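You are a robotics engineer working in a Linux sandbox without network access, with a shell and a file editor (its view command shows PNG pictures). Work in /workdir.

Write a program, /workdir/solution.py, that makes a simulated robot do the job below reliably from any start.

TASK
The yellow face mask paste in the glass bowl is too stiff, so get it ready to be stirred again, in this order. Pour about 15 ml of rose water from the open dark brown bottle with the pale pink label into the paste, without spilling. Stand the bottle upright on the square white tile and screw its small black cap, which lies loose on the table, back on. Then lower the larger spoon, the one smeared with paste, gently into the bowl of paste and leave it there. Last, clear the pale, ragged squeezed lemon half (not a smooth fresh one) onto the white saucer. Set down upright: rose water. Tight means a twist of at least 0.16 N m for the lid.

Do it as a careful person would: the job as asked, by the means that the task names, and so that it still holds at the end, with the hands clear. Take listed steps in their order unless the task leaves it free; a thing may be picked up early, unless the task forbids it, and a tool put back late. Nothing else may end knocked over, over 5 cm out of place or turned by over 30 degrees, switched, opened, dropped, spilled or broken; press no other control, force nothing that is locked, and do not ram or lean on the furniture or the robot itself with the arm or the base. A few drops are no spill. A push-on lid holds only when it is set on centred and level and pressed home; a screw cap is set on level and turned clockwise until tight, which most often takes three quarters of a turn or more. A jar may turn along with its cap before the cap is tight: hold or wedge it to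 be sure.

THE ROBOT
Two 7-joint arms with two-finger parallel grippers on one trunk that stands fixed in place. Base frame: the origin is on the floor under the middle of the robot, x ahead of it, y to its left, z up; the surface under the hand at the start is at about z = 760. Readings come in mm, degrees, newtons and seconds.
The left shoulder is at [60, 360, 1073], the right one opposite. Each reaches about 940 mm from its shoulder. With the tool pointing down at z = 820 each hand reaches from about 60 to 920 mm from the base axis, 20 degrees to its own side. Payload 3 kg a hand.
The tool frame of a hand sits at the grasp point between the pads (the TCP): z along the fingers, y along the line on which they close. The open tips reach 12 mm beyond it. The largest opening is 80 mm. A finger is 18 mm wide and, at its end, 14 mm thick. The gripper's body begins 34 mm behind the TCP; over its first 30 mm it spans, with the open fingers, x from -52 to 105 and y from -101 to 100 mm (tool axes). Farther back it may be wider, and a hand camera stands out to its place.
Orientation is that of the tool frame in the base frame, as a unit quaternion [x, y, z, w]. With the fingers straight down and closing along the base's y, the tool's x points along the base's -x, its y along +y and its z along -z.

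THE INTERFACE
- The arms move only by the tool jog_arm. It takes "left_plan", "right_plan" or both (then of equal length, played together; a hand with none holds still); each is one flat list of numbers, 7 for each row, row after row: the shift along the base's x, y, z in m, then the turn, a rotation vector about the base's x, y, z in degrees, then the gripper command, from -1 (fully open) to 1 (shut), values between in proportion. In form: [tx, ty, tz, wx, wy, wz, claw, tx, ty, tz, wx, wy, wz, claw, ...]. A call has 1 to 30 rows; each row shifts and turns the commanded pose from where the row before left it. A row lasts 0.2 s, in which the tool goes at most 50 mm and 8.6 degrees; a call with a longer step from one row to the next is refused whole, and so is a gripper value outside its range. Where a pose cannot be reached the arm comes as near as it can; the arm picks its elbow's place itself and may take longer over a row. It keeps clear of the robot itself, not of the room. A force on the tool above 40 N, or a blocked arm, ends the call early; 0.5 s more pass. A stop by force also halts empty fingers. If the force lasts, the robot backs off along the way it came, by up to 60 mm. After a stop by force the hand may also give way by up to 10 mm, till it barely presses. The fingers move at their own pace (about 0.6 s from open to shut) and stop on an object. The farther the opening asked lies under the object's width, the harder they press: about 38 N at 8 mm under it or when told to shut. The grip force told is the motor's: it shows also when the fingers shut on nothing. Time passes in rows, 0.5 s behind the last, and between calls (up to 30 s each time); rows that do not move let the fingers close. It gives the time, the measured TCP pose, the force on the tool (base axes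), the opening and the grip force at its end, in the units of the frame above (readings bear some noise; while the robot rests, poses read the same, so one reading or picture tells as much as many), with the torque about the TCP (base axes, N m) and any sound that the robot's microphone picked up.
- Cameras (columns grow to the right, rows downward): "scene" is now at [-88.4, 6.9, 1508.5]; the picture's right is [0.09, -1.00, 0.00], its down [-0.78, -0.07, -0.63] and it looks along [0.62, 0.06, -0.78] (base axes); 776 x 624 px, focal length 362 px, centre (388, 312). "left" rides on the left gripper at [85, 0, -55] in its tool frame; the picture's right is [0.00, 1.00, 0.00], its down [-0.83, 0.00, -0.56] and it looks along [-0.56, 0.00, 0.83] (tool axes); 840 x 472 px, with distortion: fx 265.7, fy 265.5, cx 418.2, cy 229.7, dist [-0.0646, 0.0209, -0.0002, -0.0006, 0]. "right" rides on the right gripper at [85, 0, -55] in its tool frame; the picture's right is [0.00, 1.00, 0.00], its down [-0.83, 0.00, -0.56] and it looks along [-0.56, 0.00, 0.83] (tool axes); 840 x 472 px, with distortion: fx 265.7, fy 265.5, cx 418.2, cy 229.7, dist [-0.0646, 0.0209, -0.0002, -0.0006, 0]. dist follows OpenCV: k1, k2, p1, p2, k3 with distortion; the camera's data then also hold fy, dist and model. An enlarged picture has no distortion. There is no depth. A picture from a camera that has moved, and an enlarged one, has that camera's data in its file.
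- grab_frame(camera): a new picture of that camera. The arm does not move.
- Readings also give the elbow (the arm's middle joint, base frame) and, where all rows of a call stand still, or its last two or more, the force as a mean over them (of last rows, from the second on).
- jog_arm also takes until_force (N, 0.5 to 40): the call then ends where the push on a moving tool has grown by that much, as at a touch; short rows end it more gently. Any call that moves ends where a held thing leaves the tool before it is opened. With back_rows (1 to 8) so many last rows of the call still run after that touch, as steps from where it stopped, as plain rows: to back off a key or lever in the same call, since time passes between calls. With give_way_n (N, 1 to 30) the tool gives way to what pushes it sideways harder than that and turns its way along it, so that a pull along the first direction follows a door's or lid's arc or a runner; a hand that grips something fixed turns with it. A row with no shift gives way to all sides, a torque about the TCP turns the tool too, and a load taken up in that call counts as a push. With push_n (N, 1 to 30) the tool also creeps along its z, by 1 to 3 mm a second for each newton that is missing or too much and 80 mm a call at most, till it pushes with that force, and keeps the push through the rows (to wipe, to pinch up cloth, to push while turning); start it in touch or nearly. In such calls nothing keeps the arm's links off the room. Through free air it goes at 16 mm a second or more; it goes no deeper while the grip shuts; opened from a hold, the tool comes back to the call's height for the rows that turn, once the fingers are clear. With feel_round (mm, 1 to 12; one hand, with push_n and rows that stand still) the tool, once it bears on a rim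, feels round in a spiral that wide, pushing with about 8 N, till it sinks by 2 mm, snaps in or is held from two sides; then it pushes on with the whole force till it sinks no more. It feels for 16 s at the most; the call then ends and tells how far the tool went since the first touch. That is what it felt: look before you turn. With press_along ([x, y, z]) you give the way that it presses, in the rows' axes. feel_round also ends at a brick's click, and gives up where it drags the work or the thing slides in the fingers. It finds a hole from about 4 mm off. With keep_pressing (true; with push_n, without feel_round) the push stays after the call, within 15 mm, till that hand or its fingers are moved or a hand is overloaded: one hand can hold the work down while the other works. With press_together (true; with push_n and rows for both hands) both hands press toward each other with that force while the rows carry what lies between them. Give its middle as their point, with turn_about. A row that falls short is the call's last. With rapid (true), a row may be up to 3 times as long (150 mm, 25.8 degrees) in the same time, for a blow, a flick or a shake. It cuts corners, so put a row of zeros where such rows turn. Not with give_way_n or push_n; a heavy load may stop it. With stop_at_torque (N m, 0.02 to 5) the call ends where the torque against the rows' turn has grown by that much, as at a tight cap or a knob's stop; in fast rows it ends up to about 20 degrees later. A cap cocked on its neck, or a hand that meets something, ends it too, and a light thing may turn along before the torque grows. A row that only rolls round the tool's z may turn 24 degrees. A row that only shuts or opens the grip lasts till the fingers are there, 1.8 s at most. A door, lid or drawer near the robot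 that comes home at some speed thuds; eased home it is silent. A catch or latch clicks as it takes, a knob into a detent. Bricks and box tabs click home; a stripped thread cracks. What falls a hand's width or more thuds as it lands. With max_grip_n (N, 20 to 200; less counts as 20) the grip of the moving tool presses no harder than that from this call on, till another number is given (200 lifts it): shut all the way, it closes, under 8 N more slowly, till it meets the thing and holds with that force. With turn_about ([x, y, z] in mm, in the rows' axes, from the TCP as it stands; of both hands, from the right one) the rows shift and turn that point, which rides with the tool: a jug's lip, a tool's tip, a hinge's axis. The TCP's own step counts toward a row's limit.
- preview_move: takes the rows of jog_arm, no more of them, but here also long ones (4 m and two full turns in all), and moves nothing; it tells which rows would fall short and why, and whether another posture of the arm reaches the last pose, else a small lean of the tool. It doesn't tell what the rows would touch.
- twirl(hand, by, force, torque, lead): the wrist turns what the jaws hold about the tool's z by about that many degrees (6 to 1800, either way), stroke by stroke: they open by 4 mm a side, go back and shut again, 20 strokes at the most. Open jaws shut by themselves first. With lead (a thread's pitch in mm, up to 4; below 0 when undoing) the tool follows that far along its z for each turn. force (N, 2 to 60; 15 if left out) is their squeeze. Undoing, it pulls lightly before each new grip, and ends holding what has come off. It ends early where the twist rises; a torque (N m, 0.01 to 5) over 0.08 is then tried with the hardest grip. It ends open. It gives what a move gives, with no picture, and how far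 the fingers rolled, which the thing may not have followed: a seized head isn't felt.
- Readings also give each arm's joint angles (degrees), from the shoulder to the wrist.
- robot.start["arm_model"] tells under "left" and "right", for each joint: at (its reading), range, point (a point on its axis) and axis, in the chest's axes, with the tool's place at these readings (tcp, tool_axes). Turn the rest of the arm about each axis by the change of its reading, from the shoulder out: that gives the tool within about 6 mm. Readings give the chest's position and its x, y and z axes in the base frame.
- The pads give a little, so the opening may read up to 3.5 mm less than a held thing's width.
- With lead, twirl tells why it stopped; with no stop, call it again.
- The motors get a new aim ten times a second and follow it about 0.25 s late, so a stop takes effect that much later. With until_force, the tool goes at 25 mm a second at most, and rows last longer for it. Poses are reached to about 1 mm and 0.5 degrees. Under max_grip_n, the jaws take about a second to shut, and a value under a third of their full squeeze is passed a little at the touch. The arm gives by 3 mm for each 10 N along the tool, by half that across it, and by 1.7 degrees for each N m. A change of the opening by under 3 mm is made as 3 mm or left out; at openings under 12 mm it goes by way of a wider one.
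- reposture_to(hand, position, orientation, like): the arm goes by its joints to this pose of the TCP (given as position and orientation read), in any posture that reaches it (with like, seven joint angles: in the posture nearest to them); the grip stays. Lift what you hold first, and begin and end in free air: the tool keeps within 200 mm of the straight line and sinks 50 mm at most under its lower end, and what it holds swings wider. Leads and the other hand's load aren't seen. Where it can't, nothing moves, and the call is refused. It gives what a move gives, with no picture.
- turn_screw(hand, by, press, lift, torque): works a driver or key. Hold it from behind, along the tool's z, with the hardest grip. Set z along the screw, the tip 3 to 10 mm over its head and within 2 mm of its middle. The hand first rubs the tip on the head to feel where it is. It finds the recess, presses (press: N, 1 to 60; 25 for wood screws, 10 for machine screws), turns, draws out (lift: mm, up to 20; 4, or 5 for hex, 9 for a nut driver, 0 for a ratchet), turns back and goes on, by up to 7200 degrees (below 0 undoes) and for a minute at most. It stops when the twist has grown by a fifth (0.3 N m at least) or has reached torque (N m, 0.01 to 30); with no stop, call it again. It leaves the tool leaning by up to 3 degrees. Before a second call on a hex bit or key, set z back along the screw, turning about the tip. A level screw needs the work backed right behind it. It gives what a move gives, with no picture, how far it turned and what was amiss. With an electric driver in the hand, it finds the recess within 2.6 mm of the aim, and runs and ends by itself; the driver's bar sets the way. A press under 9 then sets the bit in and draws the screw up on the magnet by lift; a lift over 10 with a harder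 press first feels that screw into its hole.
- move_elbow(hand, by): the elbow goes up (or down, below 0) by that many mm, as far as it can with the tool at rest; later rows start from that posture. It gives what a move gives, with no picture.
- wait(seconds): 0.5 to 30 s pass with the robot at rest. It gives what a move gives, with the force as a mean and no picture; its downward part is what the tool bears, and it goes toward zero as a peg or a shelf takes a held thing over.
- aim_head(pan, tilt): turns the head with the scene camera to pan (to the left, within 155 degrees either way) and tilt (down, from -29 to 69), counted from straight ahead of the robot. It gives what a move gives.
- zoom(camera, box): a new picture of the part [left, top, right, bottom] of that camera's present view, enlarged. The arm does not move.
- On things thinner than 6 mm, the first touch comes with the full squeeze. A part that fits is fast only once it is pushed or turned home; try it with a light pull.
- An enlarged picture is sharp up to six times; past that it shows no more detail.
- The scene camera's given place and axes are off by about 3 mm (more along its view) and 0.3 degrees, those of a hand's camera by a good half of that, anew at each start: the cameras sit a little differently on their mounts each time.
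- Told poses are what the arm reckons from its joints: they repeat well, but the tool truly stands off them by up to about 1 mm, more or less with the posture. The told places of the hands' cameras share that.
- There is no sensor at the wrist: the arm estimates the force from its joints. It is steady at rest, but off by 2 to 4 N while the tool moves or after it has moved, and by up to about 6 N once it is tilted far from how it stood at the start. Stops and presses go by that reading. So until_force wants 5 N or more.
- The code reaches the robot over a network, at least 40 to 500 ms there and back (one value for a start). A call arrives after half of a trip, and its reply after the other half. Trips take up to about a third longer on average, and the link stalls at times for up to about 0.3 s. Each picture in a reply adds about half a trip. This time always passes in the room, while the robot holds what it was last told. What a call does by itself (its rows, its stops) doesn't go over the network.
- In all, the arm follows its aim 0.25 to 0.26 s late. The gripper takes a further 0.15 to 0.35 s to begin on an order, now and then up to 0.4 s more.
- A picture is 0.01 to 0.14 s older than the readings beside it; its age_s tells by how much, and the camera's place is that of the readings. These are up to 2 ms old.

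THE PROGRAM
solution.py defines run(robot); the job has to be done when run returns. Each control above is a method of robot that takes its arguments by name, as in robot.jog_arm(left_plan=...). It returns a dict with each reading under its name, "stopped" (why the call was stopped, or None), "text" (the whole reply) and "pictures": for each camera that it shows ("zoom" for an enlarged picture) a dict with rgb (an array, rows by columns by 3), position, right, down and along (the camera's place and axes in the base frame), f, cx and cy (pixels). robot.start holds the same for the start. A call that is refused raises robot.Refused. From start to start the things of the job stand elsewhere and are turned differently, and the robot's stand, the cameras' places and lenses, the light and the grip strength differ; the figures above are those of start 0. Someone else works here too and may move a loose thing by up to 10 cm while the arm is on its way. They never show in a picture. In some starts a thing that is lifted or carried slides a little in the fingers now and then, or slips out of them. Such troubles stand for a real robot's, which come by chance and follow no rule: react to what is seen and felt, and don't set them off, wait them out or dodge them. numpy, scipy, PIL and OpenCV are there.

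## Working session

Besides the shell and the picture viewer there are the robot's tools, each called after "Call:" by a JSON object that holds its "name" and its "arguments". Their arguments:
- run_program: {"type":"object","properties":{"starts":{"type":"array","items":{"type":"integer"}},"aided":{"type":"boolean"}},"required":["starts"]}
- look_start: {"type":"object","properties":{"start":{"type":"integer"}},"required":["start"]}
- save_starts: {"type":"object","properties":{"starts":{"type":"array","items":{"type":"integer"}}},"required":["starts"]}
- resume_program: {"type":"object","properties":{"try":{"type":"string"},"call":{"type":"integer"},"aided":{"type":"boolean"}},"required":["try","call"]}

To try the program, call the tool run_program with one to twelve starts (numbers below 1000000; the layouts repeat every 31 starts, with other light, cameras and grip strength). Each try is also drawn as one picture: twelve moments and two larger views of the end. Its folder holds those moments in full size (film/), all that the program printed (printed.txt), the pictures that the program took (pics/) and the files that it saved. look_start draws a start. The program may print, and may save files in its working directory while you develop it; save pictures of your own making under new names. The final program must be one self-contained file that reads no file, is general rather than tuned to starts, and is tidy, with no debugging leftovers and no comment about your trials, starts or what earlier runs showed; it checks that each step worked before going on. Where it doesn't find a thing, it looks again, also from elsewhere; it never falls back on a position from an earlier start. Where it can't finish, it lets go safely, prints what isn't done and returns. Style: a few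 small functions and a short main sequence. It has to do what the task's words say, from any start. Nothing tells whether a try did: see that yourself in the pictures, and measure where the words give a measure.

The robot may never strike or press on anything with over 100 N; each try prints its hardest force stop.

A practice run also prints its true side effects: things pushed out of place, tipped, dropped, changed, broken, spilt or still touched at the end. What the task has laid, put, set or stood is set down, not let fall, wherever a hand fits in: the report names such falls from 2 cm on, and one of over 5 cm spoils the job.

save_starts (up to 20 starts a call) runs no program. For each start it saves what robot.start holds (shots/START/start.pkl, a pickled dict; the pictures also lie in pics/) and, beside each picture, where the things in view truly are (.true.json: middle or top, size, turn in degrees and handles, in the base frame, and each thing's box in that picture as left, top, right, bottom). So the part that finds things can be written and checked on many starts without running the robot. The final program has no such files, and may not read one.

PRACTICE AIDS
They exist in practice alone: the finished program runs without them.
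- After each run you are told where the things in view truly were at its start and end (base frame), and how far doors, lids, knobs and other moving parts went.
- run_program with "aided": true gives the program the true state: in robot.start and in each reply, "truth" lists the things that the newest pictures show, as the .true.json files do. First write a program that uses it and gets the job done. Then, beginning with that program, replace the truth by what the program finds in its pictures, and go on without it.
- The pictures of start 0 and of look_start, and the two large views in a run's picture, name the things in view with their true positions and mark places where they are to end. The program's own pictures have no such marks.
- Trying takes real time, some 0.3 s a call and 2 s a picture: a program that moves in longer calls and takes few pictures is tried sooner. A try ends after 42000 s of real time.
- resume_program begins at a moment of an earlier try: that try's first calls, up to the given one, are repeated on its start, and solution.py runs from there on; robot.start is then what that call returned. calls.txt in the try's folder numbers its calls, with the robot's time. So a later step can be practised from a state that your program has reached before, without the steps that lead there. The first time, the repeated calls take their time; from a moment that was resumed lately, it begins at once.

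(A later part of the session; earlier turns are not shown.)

```bash
cd /workdir && for d in runs/060_*; do echo "== $d $(md5sum < $d/solution.py | cut -c1-8)"; cat $d/printed.txt | cut -c1-220; done; grep -n "torque" solution.py; ls runs/060_start1105/film; tail -30 runs/060_start1105/calls.txt | cut -c1-200
```

```text
== runs/060_start1105 fc337635
Trying to pour the rose water: the bottle does not sit right in the fingers
Trying to pour the rose water: the bottle does not sit right in the fingers
Trying to pour the rose water: the bottle does not sit right in the fingers
Trying to lay the spoon in the bowl: the right arm has stopped in row 4 (right hand): the held thing left the tool; the commanded pose is now the measured one
Trying to lay the spoon in the bowl: the right arm has stopped in row 7 (right hand): the held thing left the tool; the commanded pose is now the measured one
Done.
== runs/060_start1108 fc337635
Trying to pour the rose water: the bottle does not sit right in the fingers
While clearing the hands: the right hand fell short of its aim
Trying to screw the cap on: the left arm has stopped in row 4 (left hand): the held thing left the tool; the commanded pose is now the measured one
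Done.
== runs/060_start1112 fc337635
Done.
== runs/060_start1113 fc337635
Done.
== runs/060_start1114 fc337635
Trying to lay the spoon in the bowl: the right arm has stopped in row 7 (right hand): the held thing left the tool; the commanded pose is now the measured one
Done.
== runs/060_start1115 fc337635
Done.
== runs/060_start1119 fc337635
Done.
== runs/060_start1125 fc337635
Done.
== runs/060_start1129 fc337635
Done.
== runs/060_start1131 fc337635
Trying to pour the rose water: the bottle does not sit right in the fingers
Trying to stand the bottle on the tile: the tile is no longer to be seen where it was
Done.
== runs/060_start1137 fc337635
Done.
== runs/060_start1141 fc337635
Done.
1141:        return (rig.left.read('torque')[2] - rig.right.read('torque')[2]) / 2
00_0s.png
01_32s.png
02_72s.png
03_120s.png
04_172s.png
05_255s.png
06_386s.png
07_516s.png
08_683s.png
09_769s.png
10_876s.png
11_952s.png
548 908.6 s zoom
549 910.8 s jog_arm
550 913.2 s jog_arm
551 915.3 s jog_arm
552 916.6 s preview_move
553 920.4 s jog_arm
554 920.6 s grab_frame
555 920.8 s zoom
556 922.9 s jog_arm
557 926.8 s jog_arm
558 928.0 s jog_arm
559 929.9 s jog_arm
560 930.0 s grab_frame
561 930.3 s zoom
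562 930.5 s zoom
563 931.5 s jog_arm
564 932.4 s jog_arm
565 934.2 s jog_arm
566 935.5 s jog_arm
567 936.3 s jog_arm
568 937.8 s jog_arm
569 938.6 s jog_arm
570 939.5 s jog_arm
571 941.3 s jog_arm
572 942.2 s jog_arm
573 943.0 s jog_arm
574 943.9 s jog_arm
575 944.7 s jog_arm
576 951.2 s jog_arm
577 952.3 s reposture_to
```

View /workdir/runs/060_start1105/film.png

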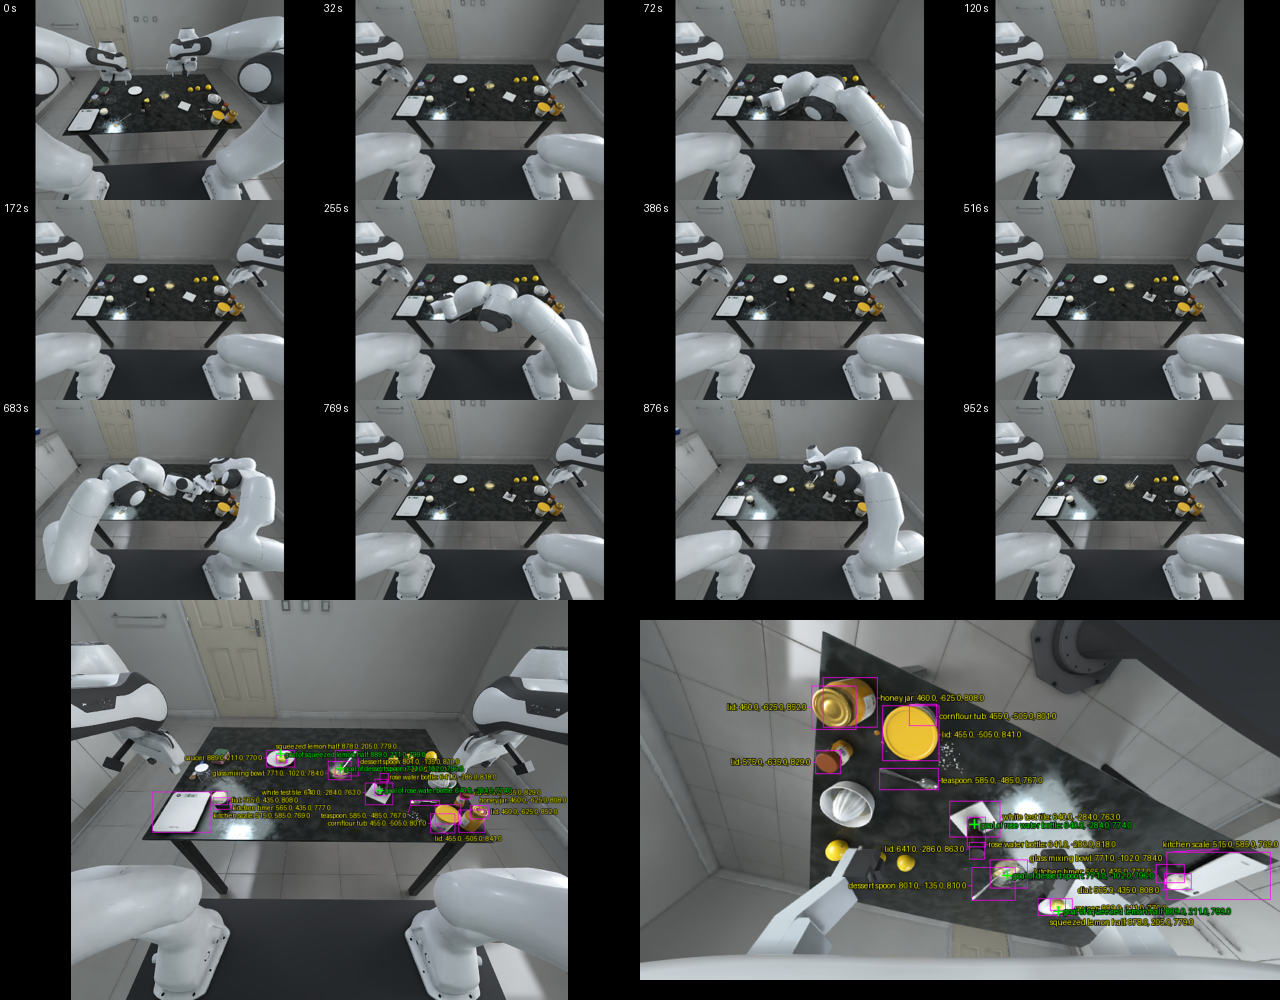

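```bash
cd /workdir && sed -n 1130,1200p solution.py; grep -n "TIGHT" solution.py; sed -n 1315,1357p solution.py; grep -n "open(\|truth\|imwrite\|pickle" solution.py
```

```text
            raise Trouble('the cap does not go onto the neck')
    except Trouble:
        rig.left.move(over, beside, speed=7)
        raise
    rig.settle('cap')
    rig.kinds['bottle'] = CAPPED_BOTTLE


def stroke(rig, start, angle):
    """Grips the cap, turns it clockwise and lets go; tells the twist that both hands bore at the end."""
    def twist():
        return (rig.left.read('torque')[2] - rig.right.read('torque')[2]) / 2

    arm = rig.left
    arm.move(start)
    arm.shut(GRIPS['cap'])
    arm.play(arm.rows([turned(shifted(start, -angle / 90 * UP), spin(UP, -angle), start[0])], 5, 4.5))
    loaded = twist()
    arm.open_to(44)
    return loaded - twist()


def tighten(rig, start):
    """Turns the cap stroke by stroke; tells whether two in a row have met a firm twist."""
    firm = False
    for count in range(16):
        twist = stroke(rig, shifted(start, (1 - 0.5 * min(count, 6)) * UP), 15 if firm else 40)
        if firm and twist > TIGHT:
            return True
        firm = twist > TIGHT
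    return False


def cap_bottle(rig):
    """Holds the bottle, sets the cap on unless it is there already, and screws it down."""
    survey(rig, *(name for name in ('bottle', 'cap') if name in rig.loose))
    hold_bottle(rig)
    arm, held, facing = rig.left, held_mouth(rig), bearing(-rig.right.pose[1][:, 2])
    cappings = [Option(arm, capping(rig.right.point(held), facing + skew), abs(skew) / 120) for skew in SKEWS]
    if 'cap' in rig.loose:
        take_cap(rig, cappings)
    else:
        arm.open_to(44)
    beside, over, start, *_ = rig.choose(cappings, rig.posts('bottle'), 44).route
    arm.go(beside)
    arm.move(over, speed=7)
    if arm.load:
        set_cap_on(rig, held, beside, over)
    mouth = at(rig.right.point(held), start[0][2])
    tight = tighten(rig, (mouth, start[1]))
    release(arm, 10)
    top = find_ring(rig, mouth + 4 * UP, CAP_TOP)
    release(rig.right, 40)
    if not tight or top[2] - mouth[2] > 5.5:
        raise Trouble('the cap has not come tight')
    rig.settle('bottle')


# ---------------------------------------------------------------- spoon and lemon

SPOON_GRIP = np.array([-35.0, 0.0, 8.5])


def spoon_rest(bowl, yaw):
    """The pose of the spoon's middle when it rests in the bowl, its head toward yaw and its handle on the rim."""
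    return bowl + 46 * UP - 49 * heading(yaw), tip(yaw, 26) @ spin(UP, yaw)


def spoon_layings(rig, arm, grasp, step):
    """Ways to see the bowl beside the held spoon and lower it in, at a cost where its handle would be in the way of the lemon."""
    bowl, later = rig.seen['bowl'].place, rig.posts_of('lemon') + rig.posts_of('saucer')
1049:TIGHT = 0.25
1157:        if firm and twist > TIGHT:
1159:        firm = twist > TIGHT

# ---------------------------------------------------------------- the job

Step = namedtuple('Step', 'name action movable')
STEPS = [
    Step('pour the rose water', pour, None),
    Step('stand the bottle on the tile', stand_bottle, None),
    Step('screw the cap on', cap_bottle, 'cap'),
    Step('lay the spoon in the bowl', lay_spoon, 'spoon'),
    Step('clear the lemon onto the saucer', clear_lemon, 'lemon'),
]


def clear_hands(rig):
    for action, arm in product((let_go, let_go, Arm.go_home), rig.homing_order()):
        try:
            action(arm)
        except (Trouble, rig.robot.Refused) as trouble:
            print(f'While clearing the hands: {trouble}')


def attempt(rig, step):
    """Tries a step up to twelve times. After a failure the hands are cleared, and a thing that could not be got at is laid anew."""
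    awkward = None
    for _ in range(12):
        try:
            if awkward:
                relay(rig, awkward)
            step.action(rig)
            return True
        except (Trouble, rig.robot.Refused) as trouble:
            print(f'Trying to {step.name}: {trouble}')
            awkward = step.movable if isinstance(trouble, Blocked) else None
            clear_hands(rig)
    return False


def run(robot):
    rig, remaining = Rig(robot), list(STEPS)
    while remaining and attempt(rig, remaining[0]):
        del remaining[0]
    clear_hands(rig)
    print('Not done: ' + '; '.join(step.name for step in remaining) if remaining else 'Done.')
```

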